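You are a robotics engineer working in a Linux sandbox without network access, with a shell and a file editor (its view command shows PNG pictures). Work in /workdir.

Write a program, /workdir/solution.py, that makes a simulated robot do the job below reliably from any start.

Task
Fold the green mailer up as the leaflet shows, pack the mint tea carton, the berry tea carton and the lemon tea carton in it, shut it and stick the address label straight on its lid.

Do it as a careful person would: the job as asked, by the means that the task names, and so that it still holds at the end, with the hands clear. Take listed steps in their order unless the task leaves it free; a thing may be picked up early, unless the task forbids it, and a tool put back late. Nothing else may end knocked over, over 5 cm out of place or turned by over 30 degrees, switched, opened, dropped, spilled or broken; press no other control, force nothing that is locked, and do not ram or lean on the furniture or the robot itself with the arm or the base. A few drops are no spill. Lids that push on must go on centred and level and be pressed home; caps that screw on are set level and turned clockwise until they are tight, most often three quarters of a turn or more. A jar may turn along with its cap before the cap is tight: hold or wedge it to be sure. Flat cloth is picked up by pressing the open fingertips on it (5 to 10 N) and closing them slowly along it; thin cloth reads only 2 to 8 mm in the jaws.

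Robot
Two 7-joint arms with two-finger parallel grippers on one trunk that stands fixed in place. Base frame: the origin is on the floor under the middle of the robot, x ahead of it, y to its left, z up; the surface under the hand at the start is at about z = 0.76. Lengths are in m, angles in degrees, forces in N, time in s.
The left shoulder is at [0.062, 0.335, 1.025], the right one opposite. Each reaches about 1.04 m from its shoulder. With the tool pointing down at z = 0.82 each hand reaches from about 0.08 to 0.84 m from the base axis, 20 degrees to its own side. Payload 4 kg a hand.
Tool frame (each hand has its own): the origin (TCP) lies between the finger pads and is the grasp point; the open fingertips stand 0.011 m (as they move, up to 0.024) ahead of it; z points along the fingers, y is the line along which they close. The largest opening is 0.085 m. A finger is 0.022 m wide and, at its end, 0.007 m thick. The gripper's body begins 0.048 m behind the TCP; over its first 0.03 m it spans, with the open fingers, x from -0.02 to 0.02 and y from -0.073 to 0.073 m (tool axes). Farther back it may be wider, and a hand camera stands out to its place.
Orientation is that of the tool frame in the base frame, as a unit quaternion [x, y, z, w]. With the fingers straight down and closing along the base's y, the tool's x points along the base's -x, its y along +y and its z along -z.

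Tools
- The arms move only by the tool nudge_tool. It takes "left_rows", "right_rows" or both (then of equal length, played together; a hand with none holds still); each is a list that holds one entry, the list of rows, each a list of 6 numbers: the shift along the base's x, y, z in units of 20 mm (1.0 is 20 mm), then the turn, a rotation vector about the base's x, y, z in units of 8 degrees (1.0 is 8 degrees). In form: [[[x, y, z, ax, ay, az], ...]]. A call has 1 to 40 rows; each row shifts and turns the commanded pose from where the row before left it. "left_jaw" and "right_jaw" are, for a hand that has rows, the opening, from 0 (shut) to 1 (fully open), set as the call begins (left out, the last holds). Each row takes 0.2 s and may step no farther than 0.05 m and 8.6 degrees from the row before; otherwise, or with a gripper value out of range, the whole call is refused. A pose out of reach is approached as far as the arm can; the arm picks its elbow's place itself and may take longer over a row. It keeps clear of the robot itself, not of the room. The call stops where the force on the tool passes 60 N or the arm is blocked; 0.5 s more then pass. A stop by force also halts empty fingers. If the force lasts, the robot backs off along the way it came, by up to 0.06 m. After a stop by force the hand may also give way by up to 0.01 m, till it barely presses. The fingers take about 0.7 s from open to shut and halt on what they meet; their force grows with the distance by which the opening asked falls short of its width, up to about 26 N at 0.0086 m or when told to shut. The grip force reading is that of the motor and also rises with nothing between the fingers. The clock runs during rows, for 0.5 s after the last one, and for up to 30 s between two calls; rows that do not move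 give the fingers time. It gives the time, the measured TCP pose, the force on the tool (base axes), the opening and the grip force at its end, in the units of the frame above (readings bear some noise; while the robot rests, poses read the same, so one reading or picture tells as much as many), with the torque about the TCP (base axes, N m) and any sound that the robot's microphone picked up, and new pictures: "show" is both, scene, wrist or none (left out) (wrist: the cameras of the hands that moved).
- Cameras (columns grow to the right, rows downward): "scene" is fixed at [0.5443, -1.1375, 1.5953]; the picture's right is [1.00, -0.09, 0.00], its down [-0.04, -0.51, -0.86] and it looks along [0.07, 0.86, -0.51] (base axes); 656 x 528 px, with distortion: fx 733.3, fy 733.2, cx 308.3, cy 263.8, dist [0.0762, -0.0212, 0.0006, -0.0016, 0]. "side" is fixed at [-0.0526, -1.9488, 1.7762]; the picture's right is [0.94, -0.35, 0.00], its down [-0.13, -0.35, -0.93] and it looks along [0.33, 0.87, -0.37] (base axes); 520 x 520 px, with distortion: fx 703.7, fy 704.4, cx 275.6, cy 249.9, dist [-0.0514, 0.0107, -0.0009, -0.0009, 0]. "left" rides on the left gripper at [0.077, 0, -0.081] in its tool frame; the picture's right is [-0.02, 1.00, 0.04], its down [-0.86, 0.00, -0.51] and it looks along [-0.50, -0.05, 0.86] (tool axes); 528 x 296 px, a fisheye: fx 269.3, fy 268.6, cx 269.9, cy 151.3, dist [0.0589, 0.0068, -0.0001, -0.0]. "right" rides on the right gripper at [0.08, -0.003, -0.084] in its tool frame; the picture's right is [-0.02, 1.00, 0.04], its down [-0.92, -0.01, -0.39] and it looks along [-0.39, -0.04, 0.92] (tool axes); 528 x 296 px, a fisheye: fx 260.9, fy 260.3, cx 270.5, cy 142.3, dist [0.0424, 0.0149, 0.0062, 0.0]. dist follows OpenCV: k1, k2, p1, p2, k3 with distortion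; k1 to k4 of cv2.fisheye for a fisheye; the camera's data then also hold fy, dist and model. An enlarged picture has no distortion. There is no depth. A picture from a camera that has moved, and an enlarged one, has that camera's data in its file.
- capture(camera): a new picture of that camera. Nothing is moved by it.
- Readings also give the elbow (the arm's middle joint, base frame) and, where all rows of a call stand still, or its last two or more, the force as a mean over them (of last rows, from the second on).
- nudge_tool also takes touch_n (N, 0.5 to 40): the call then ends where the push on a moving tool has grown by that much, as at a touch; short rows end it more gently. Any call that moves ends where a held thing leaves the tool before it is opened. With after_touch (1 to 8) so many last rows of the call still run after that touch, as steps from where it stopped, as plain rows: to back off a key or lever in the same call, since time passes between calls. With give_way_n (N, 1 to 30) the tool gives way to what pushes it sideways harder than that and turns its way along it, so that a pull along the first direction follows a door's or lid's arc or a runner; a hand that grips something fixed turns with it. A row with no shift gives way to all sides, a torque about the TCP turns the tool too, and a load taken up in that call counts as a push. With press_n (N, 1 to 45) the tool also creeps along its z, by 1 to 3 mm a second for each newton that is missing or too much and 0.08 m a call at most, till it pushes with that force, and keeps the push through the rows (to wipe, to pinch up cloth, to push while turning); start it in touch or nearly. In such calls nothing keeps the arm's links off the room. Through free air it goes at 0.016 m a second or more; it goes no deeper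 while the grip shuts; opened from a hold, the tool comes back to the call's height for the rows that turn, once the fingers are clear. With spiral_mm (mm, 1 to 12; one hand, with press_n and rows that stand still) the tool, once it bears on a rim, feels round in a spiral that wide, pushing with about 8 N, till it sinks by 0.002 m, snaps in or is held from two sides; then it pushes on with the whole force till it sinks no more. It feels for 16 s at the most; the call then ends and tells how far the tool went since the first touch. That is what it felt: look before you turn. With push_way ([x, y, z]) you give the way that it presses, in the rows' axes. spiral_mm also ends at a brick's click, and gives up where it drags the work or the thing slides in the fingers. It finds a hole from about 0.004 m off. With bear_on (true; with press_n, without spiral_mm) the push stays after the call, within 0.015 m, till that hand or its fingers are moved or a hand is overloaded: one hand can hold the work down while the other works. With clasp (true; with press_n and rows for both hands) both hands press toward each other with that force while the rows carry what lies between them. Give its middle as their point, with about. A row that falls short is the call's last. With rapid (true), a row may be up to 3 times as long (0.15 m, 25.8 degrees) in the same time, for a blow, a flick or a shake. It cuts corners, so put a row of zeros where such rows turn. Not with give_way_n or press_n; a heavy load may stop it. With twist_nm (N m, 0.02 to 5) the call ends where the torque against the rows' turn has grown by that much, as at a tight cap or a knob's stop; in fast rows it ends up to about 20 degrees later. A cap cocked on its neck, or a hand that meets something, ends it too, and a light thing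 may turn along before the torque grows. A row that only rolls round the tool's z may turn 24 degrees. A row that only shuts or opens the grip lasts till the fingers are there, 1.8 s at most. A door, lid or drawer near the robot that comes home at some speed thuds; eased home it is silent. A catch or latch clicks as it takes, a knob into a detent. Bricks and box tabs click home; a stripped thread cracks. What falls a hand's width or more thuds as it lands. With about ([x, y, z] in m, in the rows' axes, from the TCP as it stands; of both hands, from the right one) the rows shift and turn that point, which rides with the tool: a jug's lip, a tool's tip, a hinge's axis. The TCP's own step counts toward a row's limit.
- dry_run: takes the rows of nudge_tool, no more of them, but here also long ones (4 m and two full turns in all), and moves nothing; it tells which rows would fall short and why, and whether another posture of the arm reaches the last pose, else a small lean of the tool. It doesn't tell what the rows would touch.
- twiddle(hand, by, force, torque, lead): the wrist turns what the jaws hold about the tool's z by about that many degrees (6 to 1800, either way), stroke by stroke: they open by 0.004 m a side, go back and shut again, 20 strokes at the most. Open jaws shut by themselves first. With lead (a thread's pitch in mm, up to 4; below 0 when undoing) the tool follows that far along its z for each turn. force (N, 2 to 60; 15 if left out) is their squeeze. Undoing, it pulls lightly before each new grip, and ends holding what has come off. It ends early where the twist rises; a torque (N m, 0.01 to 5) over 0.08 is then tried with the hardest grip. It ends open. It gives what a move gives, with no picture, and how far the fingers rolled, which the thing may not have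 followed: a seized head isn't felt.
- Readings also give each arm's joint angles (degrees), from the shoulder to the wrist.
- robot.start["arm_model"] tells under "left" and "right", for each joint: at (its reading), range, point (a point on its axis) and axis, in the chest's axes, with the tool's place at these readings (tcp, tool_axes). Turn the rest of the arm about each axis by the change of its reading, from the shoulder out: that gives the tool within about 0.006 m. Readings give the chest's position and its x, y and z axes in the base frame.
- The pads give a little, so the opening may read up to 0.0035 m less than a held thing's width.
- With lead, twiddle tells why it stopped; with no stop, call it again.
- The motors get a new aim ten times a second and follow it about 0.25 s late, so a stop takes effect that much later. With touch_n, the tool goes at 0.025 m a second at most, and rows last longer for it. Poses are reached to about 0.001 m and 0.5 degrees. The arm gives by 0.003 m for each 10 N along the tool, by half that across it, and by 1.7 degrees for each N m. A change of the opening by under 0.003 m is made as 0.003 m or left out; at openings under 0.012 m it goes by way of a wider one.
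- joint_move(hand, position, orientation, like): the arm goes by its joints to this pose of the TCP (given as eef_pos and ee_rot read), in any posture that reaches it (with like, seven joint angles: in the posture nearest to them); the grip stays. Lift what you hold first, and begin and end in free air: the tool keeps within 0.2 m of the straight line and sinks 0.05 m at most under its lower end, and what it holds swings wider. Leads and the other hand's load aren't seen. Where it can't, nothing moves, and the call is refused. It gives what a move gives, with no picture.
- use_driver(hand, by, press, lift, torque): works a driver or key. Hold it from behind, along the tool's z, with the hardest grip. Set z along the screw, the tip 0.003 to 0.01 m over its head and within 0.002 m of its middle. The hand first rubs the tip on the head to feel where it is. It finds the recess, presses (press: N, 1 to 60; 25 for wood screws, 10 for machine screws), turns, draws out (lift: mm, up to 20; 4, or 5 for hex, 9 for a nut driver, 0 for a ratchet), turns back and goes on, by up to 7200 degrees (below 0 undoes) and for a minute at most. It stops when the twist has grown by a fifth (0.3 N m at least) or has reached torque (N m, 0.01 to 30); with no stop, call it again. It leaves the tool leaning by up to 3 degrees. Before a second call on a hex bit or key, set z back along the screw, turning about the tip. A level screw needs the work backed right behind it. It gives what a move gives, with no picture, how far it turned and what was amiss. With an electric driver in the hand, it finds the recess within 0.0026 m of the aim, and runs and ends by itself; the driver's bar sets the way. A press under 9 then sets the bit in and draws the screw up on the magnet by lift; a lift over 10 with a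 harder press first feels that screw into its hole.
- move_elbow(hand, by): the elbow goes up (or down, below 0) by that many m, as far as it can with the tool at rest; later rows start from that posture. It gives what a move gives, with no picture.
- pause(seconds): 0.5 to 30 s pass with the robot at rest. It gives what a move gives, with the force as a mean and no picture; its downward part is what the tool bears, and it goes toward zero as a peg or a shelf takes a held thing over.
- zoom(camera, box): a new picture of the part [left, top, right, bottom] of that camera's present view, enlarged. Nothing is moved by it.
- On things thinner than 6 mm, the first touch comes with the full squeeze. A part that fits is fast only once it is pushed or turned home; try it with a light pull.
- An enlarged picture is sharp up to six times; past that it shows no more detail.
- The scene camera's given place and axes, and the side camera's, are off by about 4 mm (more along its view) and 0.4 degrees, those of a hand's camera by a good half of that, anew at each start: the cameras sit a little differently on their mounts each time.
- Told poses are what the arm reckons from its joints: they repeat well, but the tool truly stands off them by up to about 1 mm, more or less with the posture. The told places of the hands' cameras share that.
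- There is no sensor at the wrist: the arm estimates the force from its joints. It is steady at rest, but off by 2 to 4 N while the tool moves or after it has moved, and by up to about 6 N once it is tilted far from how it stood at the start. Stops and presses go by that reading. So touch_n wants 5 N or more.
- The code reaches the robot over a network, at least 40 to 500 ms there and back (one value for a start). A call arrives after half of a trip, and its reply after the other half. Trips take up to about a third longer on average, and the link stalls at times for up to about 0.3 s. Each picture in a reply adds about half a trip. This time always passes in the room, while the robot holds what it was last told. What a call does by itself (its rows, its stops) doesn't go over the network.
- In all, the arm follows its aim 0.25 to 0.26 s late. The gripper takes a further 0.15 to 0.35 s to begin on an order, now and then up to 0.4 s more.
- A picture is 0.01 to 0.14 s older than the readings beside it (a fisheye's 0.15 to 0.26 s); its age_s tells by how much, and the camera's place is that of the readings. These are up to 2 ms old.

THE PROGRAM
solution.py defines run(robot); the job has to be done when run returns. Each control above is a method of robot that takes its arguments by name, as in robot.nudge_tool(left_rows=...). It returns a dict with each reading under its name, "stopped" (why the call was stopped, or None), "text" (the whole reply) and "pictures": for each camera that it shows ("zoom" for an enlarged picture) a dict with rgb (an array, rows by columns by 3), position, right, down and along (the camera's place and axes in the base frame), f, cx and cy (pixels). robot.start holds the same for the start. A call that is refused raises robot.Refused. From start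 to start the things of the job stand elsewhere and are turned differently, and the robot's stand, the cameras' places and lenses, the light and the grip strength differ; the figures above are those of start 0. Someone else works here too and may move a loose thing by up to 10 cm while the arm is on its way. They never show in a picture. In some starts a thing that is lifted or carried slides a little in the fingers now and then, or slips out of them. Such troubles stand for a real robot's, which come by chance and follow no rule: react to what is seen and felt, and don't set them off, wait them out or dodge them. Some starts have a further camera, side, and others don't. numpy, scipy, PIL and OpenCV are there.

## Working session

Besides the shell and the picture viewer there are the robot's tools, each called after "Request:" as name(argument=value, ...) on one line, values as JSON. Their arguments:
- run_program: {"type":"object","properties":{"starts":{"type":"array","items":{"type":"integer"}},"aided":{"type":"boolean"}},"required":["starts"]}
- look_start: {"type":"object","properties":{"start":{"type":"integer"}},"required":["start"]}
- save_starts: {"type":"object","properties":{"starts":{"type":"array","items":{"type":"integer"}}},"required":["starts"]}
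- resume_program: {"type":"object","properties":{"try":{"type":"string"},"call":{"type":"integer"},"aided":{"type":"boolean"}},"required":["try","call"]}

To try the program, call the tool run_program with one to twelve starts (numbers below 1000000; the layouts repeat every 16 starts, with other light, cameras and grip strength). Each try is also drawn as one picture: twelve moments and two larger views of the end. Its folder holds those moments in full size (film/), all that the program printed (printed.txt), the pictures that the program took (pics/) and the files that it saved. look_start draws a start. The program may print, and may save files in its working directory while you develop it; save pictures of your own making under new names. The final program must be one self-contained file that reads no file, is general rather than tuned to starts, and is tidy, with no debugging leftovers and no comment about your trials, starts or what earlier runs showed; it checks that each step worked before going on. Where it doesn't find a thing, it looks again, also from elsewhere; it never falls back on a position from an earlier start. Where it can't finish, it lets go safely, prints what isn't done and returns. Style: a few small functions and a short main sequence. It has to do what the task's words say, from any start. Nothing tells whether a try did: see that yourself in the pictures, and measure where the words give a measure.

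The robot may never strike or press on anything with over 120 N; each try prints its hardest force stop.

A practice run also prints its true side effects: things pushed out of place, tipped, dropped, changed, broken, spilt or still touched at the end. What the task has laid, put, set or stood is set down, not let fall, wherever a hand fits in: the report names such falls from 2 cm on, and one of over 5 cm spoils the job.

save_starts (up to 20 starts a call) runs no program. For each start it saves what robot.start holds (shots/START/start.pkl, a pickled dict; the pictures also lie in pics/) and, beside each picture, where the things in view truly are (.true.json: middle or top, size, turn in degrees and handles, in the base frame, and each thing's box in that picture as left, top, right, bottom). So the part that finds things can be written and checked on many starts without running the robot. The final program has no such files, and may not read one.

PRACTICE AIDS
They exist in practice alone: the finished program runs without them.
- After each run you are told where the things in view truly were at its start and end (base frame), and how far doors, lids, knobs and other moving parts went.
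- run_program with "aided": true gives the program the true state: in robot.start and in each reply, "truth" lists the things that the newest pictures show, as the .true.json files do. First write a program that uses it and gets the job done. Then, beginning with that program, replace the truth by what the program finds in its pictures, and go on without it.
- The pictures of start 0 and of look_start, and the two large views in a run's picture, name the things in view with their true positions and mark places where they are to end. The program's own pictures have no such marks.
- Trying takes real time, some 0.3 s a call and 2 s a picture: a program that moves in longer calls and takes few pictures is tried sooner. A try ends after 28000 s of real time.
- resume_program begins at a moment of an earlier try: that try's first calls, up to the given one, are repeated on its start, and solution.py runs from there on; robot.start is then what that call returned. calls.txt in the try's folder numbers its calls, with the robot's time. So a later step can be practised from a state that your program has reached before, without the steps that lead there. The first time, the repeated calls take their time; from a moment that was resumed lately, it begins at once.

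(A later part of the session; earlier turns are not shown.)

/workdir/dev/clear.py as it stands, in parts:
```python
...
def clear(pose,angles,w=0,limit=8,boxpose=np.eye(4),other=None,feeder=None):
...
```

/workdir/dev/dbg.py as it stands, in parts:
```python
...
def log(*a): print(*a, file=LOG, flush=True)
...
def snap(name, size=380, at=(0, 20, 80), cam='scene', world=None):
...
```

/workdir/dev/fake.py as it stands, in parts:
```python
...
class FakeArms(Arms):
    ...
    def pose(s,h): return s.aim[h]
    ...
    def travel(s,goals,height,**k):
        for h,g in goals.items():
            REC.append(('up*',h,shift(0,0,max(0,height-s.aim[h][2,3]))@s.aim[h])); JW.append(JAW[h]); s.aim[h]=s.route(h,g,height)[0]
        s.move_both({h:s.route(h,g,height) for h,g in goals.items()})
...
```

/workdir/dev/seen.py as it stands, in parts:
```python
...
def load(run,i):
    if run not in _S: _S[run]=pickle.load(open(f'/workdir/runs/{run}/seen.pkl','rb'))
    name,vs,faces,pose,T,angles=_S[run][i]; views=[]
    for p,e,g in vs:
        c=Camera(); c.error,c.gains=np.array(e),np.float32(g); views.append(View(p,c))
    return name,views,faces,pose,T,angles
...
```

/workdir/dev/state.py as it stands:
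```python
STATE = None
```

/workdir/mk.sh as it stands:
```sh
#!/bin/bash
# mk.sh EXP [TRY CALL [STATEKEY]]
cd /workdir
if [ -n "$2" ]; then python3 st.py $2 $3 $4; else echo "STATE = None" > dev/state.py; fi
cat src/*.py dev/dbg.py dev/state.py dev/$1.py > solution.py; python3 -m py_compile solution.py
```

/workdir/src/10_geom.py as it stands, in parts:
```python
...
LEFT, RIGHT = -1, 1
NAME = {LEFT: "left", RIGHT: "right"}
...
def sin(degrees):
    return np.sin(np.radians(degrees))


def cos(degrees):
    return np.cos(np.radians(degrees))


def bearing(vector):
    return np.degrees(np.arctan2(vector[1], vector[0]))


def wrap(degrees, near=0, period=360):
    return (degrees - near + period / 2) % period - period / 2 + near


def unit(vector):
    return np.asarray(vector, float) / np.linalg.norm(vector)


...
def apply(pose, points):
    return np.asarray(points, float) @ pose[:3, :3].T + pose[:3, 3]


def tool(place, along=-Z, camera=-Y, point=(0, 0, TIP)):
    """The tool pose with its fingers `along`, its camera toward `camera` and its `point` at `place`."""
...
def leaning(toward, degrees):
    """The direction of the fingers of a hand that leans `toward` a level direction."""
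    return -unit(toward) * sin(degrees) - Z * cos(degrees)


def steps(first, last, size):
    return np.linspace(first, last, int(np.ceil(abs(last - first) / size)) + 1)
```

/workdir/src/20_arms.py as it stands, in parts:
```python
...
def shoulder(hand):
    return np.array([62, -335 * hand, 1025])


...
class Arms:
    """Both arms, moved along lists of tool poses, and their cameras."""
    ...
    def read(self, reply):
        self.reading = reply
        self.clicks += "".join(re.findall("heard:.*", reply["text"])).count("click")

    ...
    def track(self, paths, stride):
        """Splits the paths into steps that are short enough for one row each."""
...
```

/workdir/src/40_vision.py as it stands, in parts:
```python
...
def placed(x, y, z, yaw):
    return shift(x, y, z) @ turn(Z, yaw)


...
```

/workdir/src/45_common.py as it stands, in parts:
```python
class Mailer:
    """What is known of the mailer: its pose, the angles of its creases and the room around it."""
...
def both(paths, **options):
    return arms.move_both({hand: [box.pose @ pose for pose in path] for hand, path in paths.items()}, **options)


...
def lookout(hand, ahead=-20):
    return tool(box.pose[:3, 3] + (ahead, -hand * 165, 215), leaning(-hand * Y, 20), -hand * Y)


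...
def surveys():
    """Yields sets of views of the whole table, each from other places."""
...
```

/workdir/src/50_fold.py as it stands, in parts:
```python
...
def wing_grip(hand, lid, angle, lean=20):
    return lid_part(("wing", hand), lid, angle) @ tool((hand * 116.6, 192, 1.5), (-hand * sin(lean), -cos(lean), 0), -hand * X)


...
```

```bash
cd /workdir && cat dev/dbg.py dev/x1.py dev/fake.py dev/off.py dev/seen.py dev/why.py brief.py st.py see.sh; ls runs | tail -20
```

```text
import pickle, time, sys
from PIL import Image
np.set_printoptions(precision=1, suppress=True, linewidth=200)
LOG = open('log.txt', 'w')
SHORT = {'front wall': 'F', 'back wall': 'B', 'lid': 'lid', 'tuck flap': 'tuck'}
for _s in ('left', 'right'):
    for _a, _b in (('front ear', 'fe'), ('back ear', 'be'), ('outer wall', 'o'), ('wall top', 't'), ('inner wall', 'i'), ('lid wing', 'w')):
        SHORT[_s + ' ' + _a] = _s[0].upper() + _b
N0 = 0
class Spy:
    def __init__(s, robot):
        s.r = robot; s.start = robot.start; s.Refused = robot.Refused; s.n = N0; s.last = robot.start; s.hand = 'right'; s.all = {}
        s.truth = {t['name']: t for t in robot.start.get('truth', [])}; s.cams = dict(robot.start.get('pictures') or {})
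    def __getattr__(s, name):
        def call(**kw):
            if 'box' in globals(): remember()
            r = getattr(s.r, name)(**kw); s.n += 1
            if 'truth' in r: s.truth = {t['name']: t for t in r['truth']}
            if name in ('nudge_tool', 'pause'): s.all = {}
            s.all.update(s.truth); EVER.update(s.truth)
            if 'clock' in r: s.last = r
            for h in ('left', 'right'):
                if h + '_rows' in kw: s.hand = h
            if name not in ('zoom', 'capture'):
                extra = [l[:150] for l in r['text'].split('\n') if not l.startswith(('left_', 'right_', 'left j', 'right j', 'chest', 'clock')) and 'as much as was asked' not in l]
                if extra: log('   !', s.n, name, extra)
            return r
        return call
def log(*a): print(*a, file=LOG, flush=True)
def parts(d):
    DONE = {'l': box.angles.get(('inner', LEFT)) and arms.clicks >= 4 or N0 > 200, 'r': box.angles.get(('inner', RIGHT)) and arms.clicks >= 2 or N0 > 200}
    return ' '.join(f"{SHORT.get(k[13:], k)}={t['now']:.0f}" for k, t in sorted(d.items()) if 'now' in t and abs(t['now']) > (7 if k.endswith('ear') else 2.5) and not (k.endswith('ear') and 85 < t['now'] < 95) and not (DONE.get(k[13]) and k.endswith(('r wall', 'top'))))
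def boxerr():
    m = spy.truth.get('green mailer')
    if not m or getattr(box, 'pose', None) is None: return ''
    p = apply(np.linalg.inv(box.pose), np.multiply(m['centre'], 1000))
    return f"box({p[0]:.0f},{p[1]:.0f},{p[2]:.0f},{(m['yaw'] - np.degrees(np.arctan2(box.pose[1, 0], box.pose[0, 0])) + 180) % 360 - 180:.0f},t{m['tilt']})"
JR = np.array([[-175, 175], [-126, 126], [-175, 175], [2, 145], [-175, 175], [-117, 117], [-175, 175]])
def joints():
    out = ''
    for h in ('left', 'right'):
        q = np.array(spy.last[h + '_joint angles']); m = np.minimum(q - JR[:, 0], JR[:, 1] - q)
        out += ''.join(f' {h[0]}j{i + 1}={q[i]:.0f}' for i in np.where(m < 10)[0])
    return out
def note(*a):
    remember()
    h = spy.hand; r = spy.last
    R = box.pose[:3, :3] if getattr(box, 'pose', None) is not None else np.eye(3)
    k = LEFT if h == 'left' else RIGHT
    e = R.T @ (arms.pose(k) - arms.aim[k])[:3, 3]
    f = lambda v: '(' + ','.join(f'{x:.0f}' for x in v) + ')'
    log(f"#{spy.n}", *[f'{x:.1f}' if isinstance(x, float) else x for x in a], h[0], 'F' + f(R.T @ r[h + '_contact_force']), 'e' + f(e), f"w{r[h + '_gripper_width'] * 1000:.1f}", boxerr(), parts(spy.truth), joints())
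def keep(name, p):
    Image.fromarray(p['rgb']).save(name + '.png'); pickle.dump((p, {k: v for k, v in spy.last.items() if k != 'pictures'}, spy.truth), open(name + '.pkl', 'wb'))
def snap(name, size=380, at=(0, 20, 80), cam='scene', world=None):
    pic = spy.cams.get(cam) or spy.capture(camera=cam)['pictures'][cam]
    spy.cams[cam] = pic
    P = (apply(box.pose, at) if world is None else np.asarray(world)) / 1000; d = P - pic['position']; z = d @ pic['along']
    c = np.array([pic['cx'] + pic['f'] * (d @ pic['right']) / z, pic['cy'] + pic['f'] * (d @ pic['down']) / z]); h = size / 2000 * pic['f'] / z
    H, W = pic['rgb'].shape[:2]; hw = h * W / H
    r = spy.zoom(camera=cam, box=[int(max(0, c[0] - hw)), int(max(0, c[1] - h)), int(min(W, c[0] + hw)), int(min(H, c[1] + h))])
    im = r['pictures']['zoom']['rgb'].copy(); cv2.putText(im, f'{spy.n} {name}', (5, 25), 0, 0.9, (255, 0, 0), 2)
    Image.fromarray(im).save(f's{spy.n:03d}_{name}.png')
    allparts()
def allparts(cams=None):
    d = {}; cams = cams or ('scene', 'left' if spy.hand == 'right' else 'right', spy.hand)
    for c in cams:
        spy.capture(camera=c); d.update(spy.truth)
    ALL.update(d); log('      all:', parts(d))
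ALL = {}
class Box: pose = None
def true_pose():
    m = spy.truth['green mailer']
    ax = [t['axis'] for k, t in spy.truth.items() if k.endswith('right outer wall')]
    return shift(m['centre'][0] * 1000, m['centre'][1] * 1000, m['foot_top_z'][0] * 1000) @ turn(Z, m['yaw'])
def setup(robot):
    global spy, arms, box
    spy = Spy(robot); arms = Arms(spy); box = Mailer()

def run(robot):
    import traceback
    setup(robot)
    if STATE: restore(STATE)
    try: main()
    except Exception:
        log(traceback.format_exc().strip().split('\n')[-1], [f.name + str(f.lineno) for f in traceback.extract_tb(sys.exc_info()[2])]); snap('fail')
    try: result()
    except Exception as e: log('no result', e)
    pickle.dump(SEEN, open('seen.pkl', 'wb')); pickle.dump(STATES, open('states.pkl', 'wb'))
def hush():
    try: spy.r.zoom(camera='scene', box=[0, 0, 40, 32])
    except Exception: pass


class Abort(Exception): pass
SEEN = []; STATES = {}
def remember():
    STATES[spy.n] = (place_of(box.pose).tolist(), {k: float(v) for k, v in box.angles.items()}, {h: (c.error.tolist(), c.gains.tolist()) for h, c in arms.cameras.items()}, {h: bool(v) for h, v in arms.holding.items()}, {h: (o, np.array(w).tolist()) for h, (o, w) in arms.exits.items()}, None if box.home is None else [float(v) for v in box.home], arms.clicks)
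def restore(st):
    box.pose, box.angles = placed(*st[0]), st[1]; arms.holding = st[3]; arms.exits = st[4]; box.home = st[5]; arms.clicks = st[6]; box.clearance = lambda pose: 50
    for h, (e, g) in st[2].items(): arms.cameras[h].error, arms.cameras[h].gains = np.array(e), np.float32(g)
def short(k): return {'front': 'F', 'back': 'B'}.get(k, k) if isinstance(k, str) else 'LxR'[k[1] + 1] + k[0][0]
def seen(name, views, faces, q, pose, more=''):
    t = spy.all.get('green mailer' if name == 'mailer' else name); e = ''
    if t:
        T = placed(t['centre'][0] * 1000, t['centre'][1] * 1000, t['foot_top_z'][name != 'mailer'] * 1000, t['yaw']); e = place_of(np.linalg.inv(T) @ pose); e[3] = wrap(e[3], 0, 180)
        e = f"err {e} tilt {t['tilt']}" + ('' if name == 'mailer' else f" size {t['size'][0] * 1000:.0f}x{t['size'][1] * 1000:.0f}")
    if isinstance(more, dict): more = ' '.join(f'{short(k)}={v:.0f}' for k, v in more.items()) + ' | ' + parts(spy.all)
    log(f'#{spy.n} [{len(SEEN)}] see {name[:7]} q={q:.2f}', place_of(pose if name == 'mailer' else np.linalg.inv(box.pose) @ pose), e, more)
    SEEN.append((name, [(v.picture, v.camera.error, v.camera.gains) for v in views], faces, pose, dict(spy.all), dict(box.angles)))

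EVER = {}
def rel(name):
    m, t = EVER['green mailer'], EVER[name]
    T = lambda t, k: placed(t['centre'][0] * 1000, t['centre'][1] * 1000, t['foot_top_z'][k] * 1000, t['yaw'])
    return f"{name[:5]} {place_of(np.linalg.inv(T(m, 0)) @ T(t, 1)).round()} t{t['tilt']}"
def result():
    if EVER: log('RESULT', *[rel(n) for n in ('mint tea carton', 'berry tea carton', 'lemon tea carton', 'address label')], parts(EVER))
    hush()
def main():
    persist(square_blank)
    fold_tray()
    pack_cartons()
    shut_mailer()
    stick_label()
import glob,sys,inspect
for f in sorted(glob.glob('/workdir/src/*.py')): exec(open(f).read())
np.set_printoptions(precision=0,suppress=True,linewidth=200)
note=log=seen=lambda *a,**k:None
REC=[]; JW=[]; JAW={1:85,-1:85}
class FakeArms(Arms):
    def __init__(s):
        s.aim={h:tool((500,-h*200,1000),-Z,h*Y) for h in NAME}; s.exits={}; s.holding={1:0,-1:0}; s.clicks=0; s.reading={n+'_joint angles':[0]*7 for n in NAME.values()}
    def pose(s,h): return s.aim[h]
    def force(s,h): return np.zeros(3)
    def opening(s,h): return 3
    def move_both(s,paths,stride=30,**k):
        if k.get('jaw') is not None: JAW.update(dict.fromkeys(paths,k['jaw']))
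        names=[f.function for f in inspect.stack()[1:9]]
        step=next((n for n in names if n not in('move','go','both','travel','take','rise','press','<lambda>','grip','pinch')),'?')
        for st in s.track(paths,30):
            for h in paths: REC.append((step+('*' if 'travel' in names else ''),h,st[h])); JW.append(JAW[h])
        s.aim=dict(s.aim); s.aim.update({h:p[-1] for h,p in paths.items() if len(p)})
        return k.get("touch_n",99)<10
    def route(s,h,goal,height): return [shift(0,0,max(0,height-goal[2,3]))@goal,goal]
    def travel(s,goals,height,**k):
        for h,g in goals.items():
            REC.append(('up*',h,shift(0,0,max(0,height-s.aim[h][2,3]))@s.aim[h])); JW.append(JAW[h]); s.aim[h]=s.route(h,g,height)[0]
        s.move_both({h:s.route(h,g,height) for h,g in goals.items()})
    def grip(s,h,o): JAW[h]=o; return 3
    def wait(s,t): pass
    def look(s,*h): return []
def pinch(h,*a): JAW[h]=3
def _loc(s,v,shapes=({},)): s.angles|=shapes[0]; return True
Mailer.locate=_loc
def feel_table(*a): pass
def lock_tabs(hand,c): travel(hand,tool((hand*83,0,77)),height=110)
def sim(x,y,fn):
    global arms,box
    REC.clear(); JW.clear(); arms=FakeArms(); box=Mailer(); box.pose=placed(x,y,760,-90); box.home=(x,y); box.clearance=lambda p:18-abs(p[:,1].mean()-y); fn()
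    out={}
    for step,h,T in REC:
        d=np.linalg.norm(apply(T,(0,0,-309))-shoulder(h)); k=(step,NAME[h][0]); lo,hi=out.get(k,(999,0)); out[k]=(min(lo,d),max(hi,d))
    return ' '.join(f'{k[0]}:{k[1]}={v:.0f}' for k,lh in out.items() for v in lh if v<262 and v==lh[0] or v>705 and v==lh[1])
import glob,pickle,json,time
for f in sorted(glob.glob('/workdir/src/[1-4]*.py')): exec(open(f).read())
np.set_printoptions(precision=1,suppress=True,linewidth=200)
def truth(n):
    T={}
    for f in glob.glob(f'/workdir/shots/{n}/pics/*.true.json'):
        d=json.load(open(f)); d=d if isinstance(d,list) else d.get('things',d)
        for t in d: T[t['name']]=t
    return T
def tpose(T):
    m=T['green mailer']; return placed(m['centre'][0]*1000,m['centre'][1]*1000,m['foot_top_z'][0]*1000,m['yaw'])
def mk(pics,mounts): return [View(p[NAME[h]],mounts[h]) for p in pics for h in NAME if NAME[h] in p]
def overlay(view,faces,s=2):
    im=cv2.resize(view.picture['rgb'],None,fx=s,fy=s,interpolation=cv2.INTER_CUBIC)
    for f in faces: cv2.polylines(im,[np.int32((view.pixels(f)+.5)*s*16-8)],True,(255,0,0),1,cv2.LINE_AA,4)
    return im
def mont(ims,c,name='/workdir/pics/a.png'):
    ims=list(ims)+[ims[0]*0]*(-len(ims)%c); cv2.imwrite(name,np.vstack([np.hstack(ims[i:i+c]) for i in range(0,len(ims),c)])[...,::-1])
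exec(open('/workdir/dev/off.py').read())
_S={}
def load(run,i):
    if run not in _S: _S[run]=pickle.load(open(f'/workdir/runs/{run}/seen.pkl','rb'))
    name,vs,faces,pose,T,angles=_S[run][i]; views=[]
    for p,e,g in vs:
        c=Camera(); c.error,c.gains=np.array(e),np.float32(g); views.append(View(p,c))
    return name,views,faces,pose,T,angles
if __name__=='__main__' and 'seen.py' in __import__('sys').argv[0]:
    import sys; ims=[]
    for a in sys.argv[2:]:
        run,i=a.split(':'); name,views,faces,*_=load(run.replace('s','_start'),int(i)); ims+=[overlay(v,faces,float(sys.argv[1])) for v in views]
    mont(ims,2)
import sys
exec(open('/workdir/dev/seen.py').read())
src=open('/workdir/src/40_vision.py').read(); src=src[src.index('def match_edges'):src.index('def refine')].replace('def match_edges','def me2').replace('    return index,','    return points,rim,index,'); exec(src)
ims=[]
for a in sys.argv[2:]:
    run,i=a.split(':'); name,views,faces,*_=load(run.replace('s','_start'),int(i)); s=float(sys.argv[1])
    for v in views:
        pts,rim,index,n,off,_=me2(v,green,faces,3); g=np.abs((pts[index]*n).sum(1)-off)<2; ok=np.zeros(len(pts),bool); ok[index[g]]=1
        im=v.picture['rgb'].copy(); im[green(v.rgb)]=im[green(v.rgb)]//2+np.uint8([0,100,0]); im=cv2.resize(im,None,fx=s,fy=s)
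        for p,r,o in zip(pts,rim,ok):
            if r: cv2.circle(im,tuple(np.int32(p*s)),1+(not o),(0,0,255) if o else (255,0,0),-1)
        ims.append(im)
mont(ims,2)
import sys,glob,re,os
tail=int(sys.argv[1]) if len(sys.argv)>1 else 4
runs=sorted(glob.glob('/workdir/runs/[0-9]*_start*')); n=sys.argv[2] if len(sys.argv)>2 else os.path.basename(runs[-1])[:3]
for d in runs:
    if not os.path.basename(d).startswith(n): continue
    L=open(d+'/log.txt').read().rstrip().split('\n'); print('==',os.path.basename(d),len(L))
    for i,l in enumerate(L):
        hot=re.search(r'TROUBLE|RETRY|RESULT|   ! (?!\d+ nudge_tool \[.heard: click, click.\])| [lr]j\d=',l)
        if hot or i>=len(L)-tail: print(l[:190].replace('  ',' '))
import sys,pickle
S=pickle.load(open(f'/workdir/runs/{sys.argv[1]}/states.pkl','rb')); n=int(sys.argv[2])
k=max([k for k in S if k<=n] or [min(S)]) if len(sys.argv)<4 else int(sys.argv[3])
open('/workdir/dev/state.py','w').write(f'N0 = {n}\nSTATE = {S[k]!r}\n'); print('state',k,'for call',n)
#!/bin/bash
cd $(/workdir/last.sh ${3:-1} | head -1); cat log.txt; ls s[0-9]*.png >/dev/null 2>&1 && python3 /workdir/mont.py /workdir/pics/a.png ${1:-3} ${2:-0.6} s[0-9]*.png
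049_start25
050_start16
051_start20
052_start16
052_start17
052_start20
052_start25
053_start17
053_start18
053_start20
053_start22
053_start26
054_start18
054_start19
054_start21
054_start23
054_start24
054_start27
054_start29
054_start30
```

```bash
cd /workdir && head -c 900 runs/054_start27/calls.txt; echo; python3 - <<'E'
import pickle,numpy as np
np.set_printoptions(precision=3,suppress=True,linewidth=200)
s=pickle.load(open('shots/0/start.pkl','rb'))
for h in ('left','right'):
    m=s['arm_model'][h]; print(h, type(m), m.keys() if isinstance(m,dict) else len(m))
    print(m)
E
grep -n "wings\|free\|astride\|!" runs/054_start27/log.txt | tail -22 | cut -c1-260
```

```text
1 8.6 s nudge_tool
2 9.7 s nudge_tool
3 10.8 s pause
4 11.0 s capture
5 11.2 s capture
6 17.2 s nudge_tool
7 18.3 s pause
8 18.5 s capture
9 18.7 s capture
10 27.2 s nudge_tool
11 31.0 s nudge_tool
12 38.0 s nudge_tool
13 39.2 s pause
14 39.3 s capture
15 39.6 s capture
16 44.1 s nudge_tool
17 48.3 s nudge_tool
18 49.4 s nudge_tool
19 53.1 s nudge_tool
20 54.2 s pause
21 54.4 s capture
22 54.6 s capture
23 60.4 s nudge_tool
24 61.3 s nudge_tool
25 63.5 s nudge_tool
26 70.8 s nudge_tool
27 75.0 s nudge_tool
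28 77.7 s nudge_tool
29 81.0 s nudge_tool
30 89.6 s nudge_tool
31 90.7 s nudge_tool
32 92.0 s nudge_tool
33 97.3 s nudge_tool
34 102.3 s nudge_tool
35 105.8 s nudge_tool
36 114.5 s pause
37 117.1 s nudge_tool
38 118.2 s nudge_tool
39 119.0 s nudge_tool
40 126.5 s nudge_tool
41 127.6 s pause
42 127.8 s capture
43 128.0 s capture
44 135.3 s nudge_tool
45 138.6 s nudge_tool
46 140.2 s nud
left <class 'dict'> dict_keys(['at', 'range', 'point', 'axis', 'slides', 'tcp', 'tool_axes'])
{'at': [18.88, 9.46, 37.55, 92.7, -5.87, 79.73, -160.63], 'range': [[-175.0, 175.0], [-126.0, 126.0], [-175.0, 175.0], [2.0, 145.0], [-175.0, 175.0], [-117.0, 117.0], [-175.0, 175.0]], 'point': [[0.06, 0.33, -0.1284], [0.0617, 0.3351, 0.0], [0.0965, 0.3299, 0.2075], [0.1312, 0.3127, 0.4144], [0.3268, 0.3746, 0.377], [0.4252, 0.409, 0.3583], [0.4256, 0.4088, 0.1908]], 'axis': [[0.0, 0.0, -1.0], [0.3235, 0.9462, 0.0], [0.1555, -0.0531, 0.9864], [-0.3123, 0.9447, 0.1001], [0.9288, 0.3258, -0.1765], [-0.3311, 0.9436, -0.0005], [0.0019, 0.0002, -1.0]], 'slides': [False, False, False, False, False, False, False], 'tcp': [0.4259, 0.4088, 0.0488], 'tool_axes': [[-1.0, 0.0006, -0.0019], [0.0006, 1.0, 0.0002], [0.0019, 0.0002, -1.0]]}
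right <class 'dict'> dict_keys(['at', 'range', 'point', 'axis', 'slides', 'tcp', 'tool_axes'])
{'at': [46.58, 19.35, 1.99, 79.64, -0.67, 81.01, 135.34], 'range': [[-175.0, 175.0], [-126.0, 126.0], [-175.0, 175.0], [2.0, 145.0], [-175.0, 175.0], [-117.0, 117.0], [-175.0, 175.0]], 'point': [[0.06, -0.33, -0.1284], [0.0639, -0.3337, 0.0], [0.1165, -0.2874, 0.1985], [0.1599, -0.2323, 0.3969], [0.302, -0.0832, 0.3643], [0.3764, -0.0096, 0.3477], [0.3763, -0.0095, 0.1803]], 'axis': [[0.0, 0.0, 1.0], [-0.7264, 0.6873, 0.0], [-0.2278, -0.2407, -0.9435], [-0.7034, 0.7107, -0.0115], [-0.7033, -0.6935, 0.1562], [-0.7021, 0.7121, 0.0001], [0.0, -0.0001, 1.0]], 'slides': [False, False, False, False, False, False, False], 'tcp': [0.3763, -0.0094, 0.0382], 'tool_axes': [[-1.0, 0.0012, 0.0], [0.0012, 1.0, 0.0001], [0.0, 0.0001, -1.0]]}
56:   ! 177 nudge_tool ['heard: click, click']
64:   ! 201 nudge_tool ['heard: click, click']
102:#309 free l F(1,-1,3) e(-1,-2,-2) w0.0 box(2,-2,2,1,t0) B=91 F=89 lid=-9 tuck=46 
105:#318 wings r F(2,1,-2) e(1,0,-0) w2.7 box(1,1,2,0,t0) Lw=91 Rw=91 tuck=46 
106:   ! 319 nudge_tool ['the right forearm leant on something, up to 14 N']
107:#319 wings r F(7,1,0) e(-1,-0,0) w3.2 box(0,2,2,0,t1) Lw=91 Rw=92 
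108:#321 free l F(-0,-1,-1) e(3,0,-2) w18.1 box(-2,2,2,0,t1) Lw=88 lid=46 Rw=91 tuck=46  lj4=141
109:   ! 322 nudge_tool ["left hand out of reach, approached as far as the arm can: row 2 (row 2: the arm would meet the robot's body; short by 0.012 m and 0.0 degrees)"]
110:#322 astride l F(-2,-2,-2) e(-105,-61,-33) w50.0 box(-2,0,2,0,t1) F=90 Lw=88 lid=46 Rw=91 tuck=42  lj4=142
111:#324 free r F(3,1,-0) e(-1,0,-0) w18.1 box(-3,0,2,-1,t0) F=90 Lw=82 Rw=81  lj4=142 rj4=139
142:   ! 373 nudge_tool ['stops so far: 1, the hardest at 71 N', 'stopped in row 10 (left hand): the force on the tool passed its limit at 71 N (the readings are from after the stop); the commanded pose is now the me']
```

```bash
cd /workdir && cat > dev/x5.py <<'E'
def J(tag):
    r = spy.last
    log(tag, f"t={r['clock']:.0f}", *[(np.round(r[h + '_joint angles']).astype(int), (np.array(r[h + '_eef_pos']) * 1000).round().astype(int).tolist()) for h in ('left', 'right')])
def up():
    for h in NAME:
        try: arms.read(spy.move_elbow(hand=NAME[h], by=0.3))
        except Exception as e: log('refused', e)
    J('elbow')
def main():
    J('start'); up()
    for views in surveys(): break
    J('survey'); up()
    for h in NAME:
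        p = arms.pose(h); q = spy.last[NAME[h] + '_joint angles']
        az = bearing(apply(p, (0, 0, -309)) - shoulder(h))
        try: arms.read(spy.joint_move(hand=NAME[h], position=(p[:3, 3] / 1000).tolist(), orientation=Rotation.from_matrix(p[:3, :3]).as_quat().tolist(), like=[h * az, 25, 0, 80, 0, 75, h * wrap(bearing(p[:, 0]) - az)]))
        except Exception as e: log('refused', e)
    J('joint')
    box.pose = placed(520, 0, 760, -90)
    arms.travel({hand: lookout(hand) for hand in NAME}, box.table + 215, jaw=85); J('lookout'); up()
    box.pose = placed(520, 0, 860, -90)
    arms.travel({hand: box.pose @ wing_grip(hand, 0, 0) for hand in NAME}, 1100); J('wing0')
    both({side: [wing_grip(side, 0, a) for a in steps(0, 91, 8)] for side in NAME}); J('wing91'); up()
    box.pose = placed(590, 0, 780, -90)
    both({side: [wing_grip(side, lid, 91) for lid in steps(0, 47, 4)] for side in NAME}); J('swung'); log(spy.last['left_elbow'], spy.last['right_elbow']); up(); log(spy.last['left_elbow'], spy.last['right_elbow'])
    snap('swung', 1100)
E
./mk.sh x5
```

```text
(no output)
```

Request:
run_program(starts=[28,23], aided=true)

```text
start 28: the program ran to its end; ended at 54 s after 29 calls; force stops 0; side effects: none; picture: runs/055_start28/film.png
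truly, at the start (base frame, m): green mailer middle [0.532, 0.079, 0.766], turned -49.0 degrees; mint tea carton middle [0.399, 0.383, 0.78], turned 102.0 degrees; green mailer inside top [0.535, 0.082, 0.767], turned -49.0 degrees; berry tea carton middle [0.469, 0.389, 0.78], turned -82.0 degrees; lemon tea carton middle [0.561, 0.438, 0.78], turned 117.0 degrees; address label middle [0.487, -0.322, 0.84], turned -101.0 degrees; green mailer right front ear middle [0.537, -0.06, 0.766], turned to -0.0 degrees (shut 90.0, open 0.0); green mailer front wall middle [0.465, 0.022, 0.766], turned to 0.0 degrees (shut 90.0, open 0.0); green mailer left inner wall middle [0.404, 0.228, 0.766], turned to 0.0 degrees (shut 90.0, open 0.0); tea carton board middle [0.486, 0.413, 0.768], turned -64.0 degrees; green mailer right outer wall middle [0.612, -0.014, 0.766], turned to -0.0 degrees (shut 90.0, open 0.0); green mailer left wall top middle [0.428, 0.201, 0.766], turned to 0.0 degrees (shut 90.0, open 0.0); green mailer left back ear middle [0.527, 0.218, 0.766], turned to 0.0 degrees (shut 90.0, open 0.0); green mailer right wall top middle [0.636, -0.042, 0.766], turned to 0.0 degrees (shut 90.0, open 0.0); green mailer left front ear middle [0.395, 0.105, 0.766], turned to -0.0 degrees (shut 90.0, open 0.0); green mailer left outer wall middle [0.452, 0.172, 0.766], turned to -0.0 degrees (shut 90.0, open 0.0)
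truly, at the end (base frame, m): green mailer middle [0.532, 0.079, 0.766], turned -49.0 degrees; mint tea carton middle [0.399, 0.383, 0.78], turned 102.0 degrees; green mailer inside top [0.535, 0.082, 0.767], turned -49.0 degrees; berry tea carton middle [0.469, 0.389, 0.78], turned -82.0 degrees; lemon tea carton middle [0.561, 0.438, 0.78], turned 117.0 degrees; address label middle [0.487, -0.322, 0.84], turned -101.0 degrees; green mailer right front ear middle [0.537, -0.06, 0.766], turned to -0.0 degrees (shut 90.0, open 0.0); green mailer back wall middle [0.599, 0.137, 0.766], turned to -0.0 degrees (shut 90.0, open 0.0); green mailer right outer wall middle [0.612, -0.014, 0.766], turned to -0.0 degrees (shut 90.0, open 0.0); green mailer front wall middle [0.465, 0.022, 0.766], turned to 0.0 degrees (shut 90.0, open 0.0); green mailer right wall top middle [0.636, -0.042, 0.766], turned to 0.0 degrees (shut 90.0, open 0.0); green mailer right inner wall middle [0.66, -0.07, 0.766], turned to 0.0 degrees (shut 90.0, open 0.0); green mailer right back ear middle [0.669, 0.053, 0.766], turned to 0.0 degrees (shut 90.0, open 0.0); green mailer left outer wall middle [0.452, 0.172, 0.766], turned to -0.0 degrees (shut 90.0, open 0.0); green mailer left back ear middle [0.527, 0.218, 0.766], turned to 0.0 degrees (shut 90.0, open 0.0); green mailer left front ear middle [0.395, 0.105, 0.766], turned to -0.0 degrees (shut 90.0, open 0.0)
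truly, parts that move: green mailer right front ear turns from 90 (shut) to 0 (open) degrees: -0 at the start, -0 to -0 on the way, -0 at the end; green mailer front wall turns from 90 (shut) to 0 (open) degrees: 0 at the start, 0 to 0 on the way, 0 at the end; green mailer left inner wall turns from 90 (shut) to 0 (open) degrees: 0 at the start, 0 to 0 on the way, 0 at the end; green mailer right outer wall turns from 90 (shut) to 0 (open) degrees: -0 at the start, -0 to -0 on the way, -0 at the end; green mailer left wall top turns from 90 (shut) to 0 (open) degrees: 0 at the start, 0 to 0 on the way, 0 at the end; green mailer left back ear turns from 90 (shut) to 0 (open) degrees: 0 at the start, 0 to 0 on the way, 0 at the end; green mailer right wall top turns from 90 (shut) to 0 (open) degrees: 0 at the start, 0 to 0 on the way, 0 at the end; green mailer left front ear turns from 90 (shut) to 0 (open) degrees: -0 at the start, -0 to -0 on the way, -0 at the end

start 23: the program ran to its end; ended at 56 s after 29 calls; force stops 0; side effects: none; picture: runs/055_start23/film.png
truly, at the start (base frame, m): green mailer middle [0.474, 0.017, 0.753], turned -82.0 degrees; mint tea carton middle [0.5, 0.342, 0.768], turned 167.0 degrees; green mailer inside top [0.478, 0.017, 0.755], turned -82.0 degrees; berry tea carton middle [0.405, 0.372, 0.768], turned 99.0 degrees; lemon tea carton middle [0.583, 0.36, 0.768], turned 84.0 degrees; address label middle [0.474, -0.358, 0.827], turned -99.0 degrees; green mailer left inner wall middle [0.447, 0.212, 0.753], turned to 0.0 degrees (shut 90.0, open 0.0); tea carton board middle [0.494, 0.364, 0.756], turned -85.0 degrees; green mailer front wall middle [0.388, 0.005, 0.753], turned to 0.0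 degrees (shut 90.0, open 0.0); green mailer left wall top middle [0.452, 0.175, 0.753], turned to 0.0 degrees (shut 90.0, open 0.0); green mailer right front ear middle [0.404, -0.103, 0.753], turned to -0.0 degrees (shut 90.0, open 0.0); green mailer left outer wall middle [0.458, 0.138, 0.753], turned to -0.0 degrees (shut 90.0, open 0.0); green mailer right outer wall middle [0.491, -0.105, 0.753], turned to -0.0 degrees (shut 90.0, open 0.0); green mailer left back ear middle [0.545, 0.137, 0.753], turned to 0.0 degrees (shut 90.0, open 0.0); green mailer left front ear middle [0.374, 0.113, 0.753], turned to -0.0 degrees (shut 90.0, open 0.0); green mailer right wall top middle [0.496, -0.142, 0.753], turned to 0.0 degrees (shut 90.0, open 0.0)
truly, at the end (base frame, m): green mailer middle [0.474, 0.017, 0.753], turned -82.0 degrees; mint tea carton middle [0.5, 0.342, 0.768], turned 167.0 degrees; green mailer inside top [0.478, 0.017, 0.755], turned -82.0 degrees; berry tea carton middle [0.405, 0.372, 0.768], turned 99.0 degrees; lemon tea carton middle [0.583, 0.36, 0.768], turned 84.0 degrees; address label middle [0.474, -0.358, 0.827], turned -99.0 degrees; green mailer right back ear middle [0.575, -0.079, 0.753], turned to 0.0 degrees (shut 90.0, open 0.0); green mailer back wall middle [0.562, 0.029, 0.753], turned to -0.0 degrees (shut 90.0, open 0.0); green mailer left back ear middle [0.545, 0.137, 0.753], turned to 0.0 degrees (shut 90.0, open 0.0); green mailer right outer wall middle [0.491, -0.105, 0.753], turned to -0.0 degrees (shut 90.0, open 0.0); green mailer right wall top middle [0.496, -0.142, 0.753], turned to 0.0 degrees (shut 90.0, open 0.0); green mailer left outer wall middle [0.458, 0.138, 0.753], turned to -0.0 degrees (shut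 90.0, open 0.0); green mailer lid middle [0.647, 0.041, 0.753], turned to -0.0 degrees (shut 90.0, open 0.0); green mailer left lid wing middle [0.633, 0.142, 0.753], turned to 0.0 degrees (shut 90.0, open 0.0); green mailer right inner wall middle [0.501, -0.178, 0.753], turned to 0.0 degrees (shut 90.0, open 0.0); green mailer right lid wing middle [0.661, -0.06, 0.753], turned to 0.0 degrees (shut 90.0, open 0.0)
truly, parts that move: green mailer left inner wall turns from 90 (shut) to 0 (open) degrees: 0 at the start, 0 to 0 on the way, 0 at the end; green mailer front wall turns from 90 (shut) to 0 (open) degrees: 0 at the start, 0 to 0 on the way, 0 at the end; green mailer left wall top turns from 90 (shut) to 0 (open) degrees: 0 at the start, 0 to 0 on the way, 0 at the end; green mailer right front ear turns from 90 (shut) to 0 (open) degrees: -0 at the start, -0 to -0 on the way, -0 at the end; green mailer left outer wall turns from 90 (shut) to 0 (open) degrees: -0 at the start, -0 to -0 on the way, -0 at the end; green mailer right outer wall turns from 90 (shut) to 0 (open) degrees: -0 at the start, -0 to -0 on the way, -0 at the end; green mailer left back ear turns from 90 (shut) to 0 (open) degrees: 0 at the start, 0 to 0 on the way, 0 at the end; green mailer left front ear turns from 90 (shut) to 0 (open) degrees: -0 at the start, -0 to -0 on the way, -0 at the end
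```

```bash
cd /workdir && cat runs/055_start*/log.txt | sed 's/array//g' | cut -c1-230
```

```text
start t=0 (([136, -46,  80,  91,  46,  96, 127]), [465, 280, 1052]) (([ 37,  17,  -8,  83,   2,  80, 135]), [374, -37, 1063])
   ! 1 move_elbow ['left hand out of reach, approached as far as the arm can: row 1']
   ! 2 move_elbow ['right hand out of reach, approached as far as the arm can: row 1']
elbow t=3 (([149, -18, 132,  90,  13,  78, 162]), [465, 279, 1051]) (([ 37,  17,  -8,  83,   2,  80, 135]), [374, -37, 1063])
survey t=16 (([ 166,  -30,  133,   76,   22,   83, -121]), [530, 201, 1044]) (([ 48,  32,  57,  76, -26,  86, -83]), [529, -199, 1044])
   ! 11 move_elbow ['left hand out of reach, approached as far as the arm can: row 1']
   ! 12 move_elbow ['right hand out of reach, approached as far as the arm can: row 1']
elbow t=20 (([ 169,  -28,  140,   76,   18,   82, -118]), [530, 201, 1044]) (([  24,   25,   14,   75,   -6,   81, -100]), [530, -199, 1044])
joint t=29 (([  17,   25,    2,   75,    0,   80, -105]), [530, 200, 1044]) (([  16,   25,    1,   74,   -1,   81, -105]), [529, -199, 1044])
lookout t=31 (([  4,  22,  -3,  92, -21,  65, -89]), [499, 174, 998]) (([  4,  22,  -4,  92, -20,  65, -88]), [500, -174, 997])
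   ! 16 move_elbow ['left hand out of reach, approached as far as the arm can: row 1']
   ! 17 move_elbow ['right hand out of reach, approached as far as the arm can: row 1']
elbow t=33 (([  4,  22,  -3,  92, -21,  65, -89]), [499, 174, 998]) (([  4,  22,  -4,  92, -20,  65, -88]), [500, -174, 997])
wing0 t=40 (([ -9,  36, -38,  71,   3,  72,  68]), [574, 126, 1022]) (([-10,  36, -38,  72,   3,  71,  68]), [574, -126, 1022])
wing91 t=43 (([ 35,  20,  -1,  90,  15,  55, -44]), [526, 76, 1023]) (([ 35,  20,  -1,  90,  15,  54, -44]), [526, -75, 1022])
   ! 20 move_elbow ['left hand out of reach, approached as far as the arm can: row 1']
   ! 21 move_elbow ['right hand out of reach, approached as far as the arm can: row 1']
elbow t=45 (([ 35,  20,  -1,  90,  15,  55, -43]), [526, 76, 1023]) (([ 35,  20,  -1,  90,  15,  54, -44]), [526, -75, 1022])
swung t=52 (([ 70,  49,  25, 131, -48, -50, -12]), [544, 76, 877]) (([ 99,  79,  77, 132,  17, -29, -98]), [544, -76, 878])
[0.173, 0.0309, 1.298] [0.003, 0.0812, 1.0959]
   ! 23 move_elbow ['left hand out of reach, approached as far as the arm can: row 1']
   ! 24 move_elbow ['right hand out of reach, approached as far as the arm can: row 1']
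elbow t=56 (([ 66,  48,  19, 130, -50, -54,  -8]), [543, 76, 877]) (([ 90,  62,  56, 131, -26, -32, -44]), [544, -76, 878])
[0.1941, 0.046, 1.305] [0.0679, 0.0419, 1.2211]
      all: 
RESULT mint  [-318.   71.   24. -111.] t0 berry [-361.  -19.   24. -179.] t0 lemon [-324.  156.   24.  166.] t0 addre [371. -52.  76. -17.] t0 
start t=0 (([-49,  29, -84,  83,  29,  94, 148]), [444, 315, 1110]) (([ 23,  23, -17,  70,   7,  87, 141]), [455, -68, 1088])
   ! 1 move_elbow ['left hand out of reach, approached as far as the arm can: row 1']
   ! 2 move_elbow ['right hand out of reach, approached as far as the arm can: row 1']
elbow t=3 (([-37,  15, -52,  83,  12,  87, 165]), [444, 315, 1110]) (([ 23,  23, -17,  70,   7,  87, 141]), [455, -68, 1088])
survey t=16 (([  22,   25,   12,   75,   -5,   81, -101]), [530, 200, 1044]) (([ 41,  29,  44,  76, -20,  84, -89]), [530, -200, 1044])
   ! 11 move_elbow ['left hand out of reach, approached as far as the arm can: row 1']
   ! 12 move_elbow ['right hand out of reach, approached as far as the arm can: row 1']
elbow t=19 (([  22,   25,   12,   75,   -5,   81, -101]), [530, 200, 1044]) (([ 38,  28,  38,  75, -17,  83, -91]), [530, -200, 1044])
joint t=23 (([  17,   25,    2,   75,   -1,   80, -104]), [530, 200, 1045]) (([  17,   25,    2,   74,   -1,   81, -105]), [530, -200, 1044])
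lookout t=26 (([  5,  22,  -2,  92, -21,  65, -88]), [501, 174, 997]) (([  4,  22,  -3,  92, -21,  65, -89]), [500, -174, 998])
   ! 16 move_elbow ['left hand out of reach, approached as far as the arm can: row 1']
   ! 17 move_elbow ['right hand out of reach, approached as far as the arm can: row 1']
elbow t=28 (([  5,  22,  -2,  92, -21,  65, -88]), [501, 174, 997]) (([  4,  22,  -3,  92, -21,  65, -89]), [500, -174, 998])
wing0 t=35 (([-10,  36, -38,  72,   2,  71,  69]), [574, 125, 1022]) (([ -9,  36, -38,  71,   3,  71,  68]), [575, -125, 1022])
wing91 t=38 (([ 33,  20,  -4,  89,  16,  55, -44]), [526, 76, 1023]) (([ 34,  20,  -1,  90,  15,  54, -43]), [525, -76, 1022])
   ! 20 move_elbow ['left hand out of reach, approached as far as the arm can: row 1']
   ! 21 move_elbow ['right hand out of reach, approached as far as the arm can: row 1']
elbow t=40 (([ 33,  20,  -4,  89,  16,  55, -44]), [526, 76, 1022]) (([ 34,  20,  -1,  90,  15,  54, -43]), [525, -76, 1022])
   ! 22 nudge_tool ['the left forearm leant on something, up to 12 N']
swung t=47 (([ 71,  49,  26, 131, -48, -50, -13]), [543, 76, 878]) (([ 100,   80,   78,  132,   18,  -29, -100]), [543, -76, 877])
[0.1679, 0.0271, 1.2957] [-0.0001, 0.0822, 1.089]
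   ! 23 move_elbow ['left hand out of reach, approached as far as the arm can: row 1']
   ! 24 move_elbow ['right hand out of reach, approached as far as the arm can: row 1']
elbow t=53 (([ 57,  47,   7, 130, -53, -61,  -2]), [543, 76, 878]) (([ 82,  55,  42, 131, -40, -40, -26]), [544, -76, 877])
[0.232, 0.0749, 1.312] [0.1141, 0.0119, 1.2641]
      all: 
RESULT mint  [-317.   99.   24.  151.] t0 berry [-275.  156.   24.  -33.] t0 lemon [-252.  257.   24.  166.] t0 addre [ 273. -297.   76.  -52.] t0 
```

```bash
cd /workdir
cat > dev/kin.py <<'E'
exec(open('/workdir/dev/fake.py').read())
import pickle
AM=pickle.load(open('/workdir/shots/0/start.pkl','rb'))['arm_model']
JR=np.array(AM['left']['range'])
def rot(ax,d,p):
    K=np.array([[0,-ax[2],ax[1]],[ax[2],0,-ax[0]],[-ax[1],ax[0],0]]); R=np.eye(3)+sin(d)*K+(1-cos(d))*K@K
    T=np.eye(4); T[:3,:3]=R; T[:3,3]=p-R@p; return T
M={h:(np.array(AM[NAME[h]]['at']),np.array(AM[NAME[h]]['point'])*1000+(0,0,1024.7),np.array([unit(a) for a in AM[NAME[h]]['axis']])) for h in NAME}
def fk(h,q):
    at,P,A=M[h]; T=np.eye(4); ps=[]; ax=[]
    for i in range(7):
        ps.append(apply(T,P[i])); ax.append(T[:3,:3]@A[i]); T=T@rot(A[i],q[i]-at[i],P[i])
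    E=np.eye(4); E[:3,:3]=np.array(AM[NAME[h]]['tool_axes']).T; E[:3,3]=np.array(AM[NAME[h]]['tcp'])*1000+(0,0,1024.7)
    return T@E,np.array(ps),np.array(ax)
def ik(h,q,G,n=4):
    for _ in range(n):
        T,ps,ax=fk(h,q); J=np.vstack([np.cross(ax,(T[:3,3]-ps)/1000).T,ax.T])
        e=np.r_[(G-T)[:3,3]/1000,Rotation.from_matrix(G[:3,:3]@T[:3,:3].T).as_rotvec()]
        if np.linalg.norm(e)<3e-4: break
        free=np.ones(7)
        for _ in range(3):
            d=np.degrees((J*free).T@np.linalg.solve((J*free)@J.T+1e-4*np.eye(6),e)); bad=(q+d<JR[:,0]-1e-6)|(q+d>JR[:,1]+1e-6)
            if not (bad&(free>0)).any(): break
            free[bad]=0
        q=q+d
    return q
def canon(h,G,j3=0):
    az=bearing(apply(G,(0,0,-309))-shoulder(h)); like=np.array([h*az+0.55*j3,25,j3,80,0,75,h*wrap(bearing(G[:,0])-az)]); q=like
    for _ in range(20): q=ik(h,q+0.3*(like-q),G,8)
    return q
KREC=[]
class KinArms(FakeArms):
    def __init__(s):
        super().__init__(); s.q={}; s.aim={h:tool((500,-h*165,975),leaning(-h*Y,20),-h*Y) for h in NAME}
        for h in NAME: s.settle(h)
    def settle(s,h,swivel=None): s.setq(h,canon(h,s.aim[h],SWIVEL if swivel is None else swivel))
    def setq(s,h,q): s.q[h]=q; s.reading[NAME[h]+'_joint angles']=q
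    route=Arms.route; travel=Arms.travel
    def move_both(s,paths,stride=30,**k):
        if k.get('jaw') is not None: JAW.update(dict.fromkeys(paths,k['jaw']))
        f=sys._getframe(1); names=[]
        while f and len(names)<8: names.append(f.f_code.co_name); f=f.f_back
        step=next((n for n in names if n not in('move','go','both','travel','take','rise','press','<lambda>','grip','pinch')),'?')
        for st in s.track(paths,30):
            for h in paths: s.setq(h,ik(h,s.q[h],st[h]))
            KREC.append((step+('*' if 'travel' in names else ''),list(paths),dict(s.q),dict(JAW),box.pose,dict(box.angles)))
        s.aim=dict(s.aim); s.aim.update({h:p[-1] for h,p in paths.items() if len(p)})
        return k.get("touch_n",99)<10
def chain(h,q):
    T,ps,_=fk(h,q); return np.vstack([np.linspace(ps[1],ps[3],12),np.linspace(ps[3],ps[5],10),np.linspace(ps[5],apply(T,(0,0,-150)),6)])
SWIVEL=0
def ksim(x,y,fn,full=False):
    global arms,box
    KREC.clear(); box=Mailer(); box.pose=placed(x,y,760,-90); box.home=(x,y); box.clearance=lambda p:18-abs(p[:,1].mean()-y); arms=KinArms(); fn()
    segs=[]
    for step,hs,q,*_ in KREC:
        if not segs or segs[-1][0]!=(step,hs): segs.append([(step,hs),[]])
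        segs[-1][1].append(q)
    for (step,hs),qs in segs:
        out=''
        for h in hs:
            Q=np.array([q[h] for q in qs]); m=np.minimum(Q-JR[:,0],JR[:,1]-Q)
            out+=''.join(f' {NAME[h][0]}j{i+1}={Q[m[:,i].argmin(),i]:.0f}' for i in range(7) if m[:,i].min()<(8 if i!=3 else 5))
            if full or Q[:,2].max()>60 or Q[:,2].min()<-110: out+=f' {NAME[h][0]}j3={Q[:,2].min():.0f}..{Q[:,2].max():.0f}'
            if full: out+=f' {Q[-1]}'
        C=[(chain(LEFT,q[LEFT]),chain(RIGHT,q[RIGHT])) for q in qs[::2]+qs[-1:]]
        d=min(np.linalg.norm(a[:,None]-b,axis=2).min() for a,b in C)
        if d<150: out+=f' gap={d:.0f}'
        if out: print('  ',step,out)
E
cat > /tmp/t.py <<'E'
exec(open('/workdir/dev/kin.py').read())
def exp(j3=None):
    box.pose = placed(520, 0, 860, -90)
    arms.travel({hand: box.pose @ wing_grip(hand, 0, 0) for hand in NAME}, 1100); print(arms.q[1])
    both({side: [wing_grip(side, 0, a) for a in steps(0, 91, 8)] for side in NAME}); print(arms.q[1])
    box.pose = placed(590, 0, 780, -90)
    both({side: [wing_grip(side, lid, 91) for lid in steps(0, 47, 4)] for side in NAME}); print(arms.q[1],fk(1,arms.q[1])[1][3])
for SWIVEL in (0,-20,-40,-60): print(SWIVEL); ksim(520,0,exp)
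E
python3 /tmp/t.py
```

```text
0
[-11.  37. -42.  71.   5.  71.  66.]
[ 27.  21. -11.  89.  20.  56. -47.]
[ 101.   86.   83.  132.   29.  -33. -113.] [  -8.   85. 1050.]
   exp  lj3=-42..83 rj3=-42..83 gap=4
-20
[-18.  43. -60.  71.  20.  73.  56.]
[ 17.  23. -26.  89.  27.  58. -53.]
[  41.   48.  -15.  130.  126.   74. -171.] [ 301. -129. 1305.]
   exp  lj7=-171 rj7=-171 gap=147
-40
[-21.  50. -75.  71.  34.  78.  47.]
[  8.  26. -42.  88.  36.  61. -60.]
[  45.   48.  -10.  130.  126.   71. -173.] [ 285. -116. 1309.]
   exp  lj7=-173 rj7=-173 gap=147
-60
[-22.  56. -87.  71.  44.  83.  40.]
[  0.  30. -55.  88.  44.  66. -66.]
[  35.   50.  -24.  129.  126.   80. -167.] [ 329. -152. 1295.]
   exp  gap=147
```

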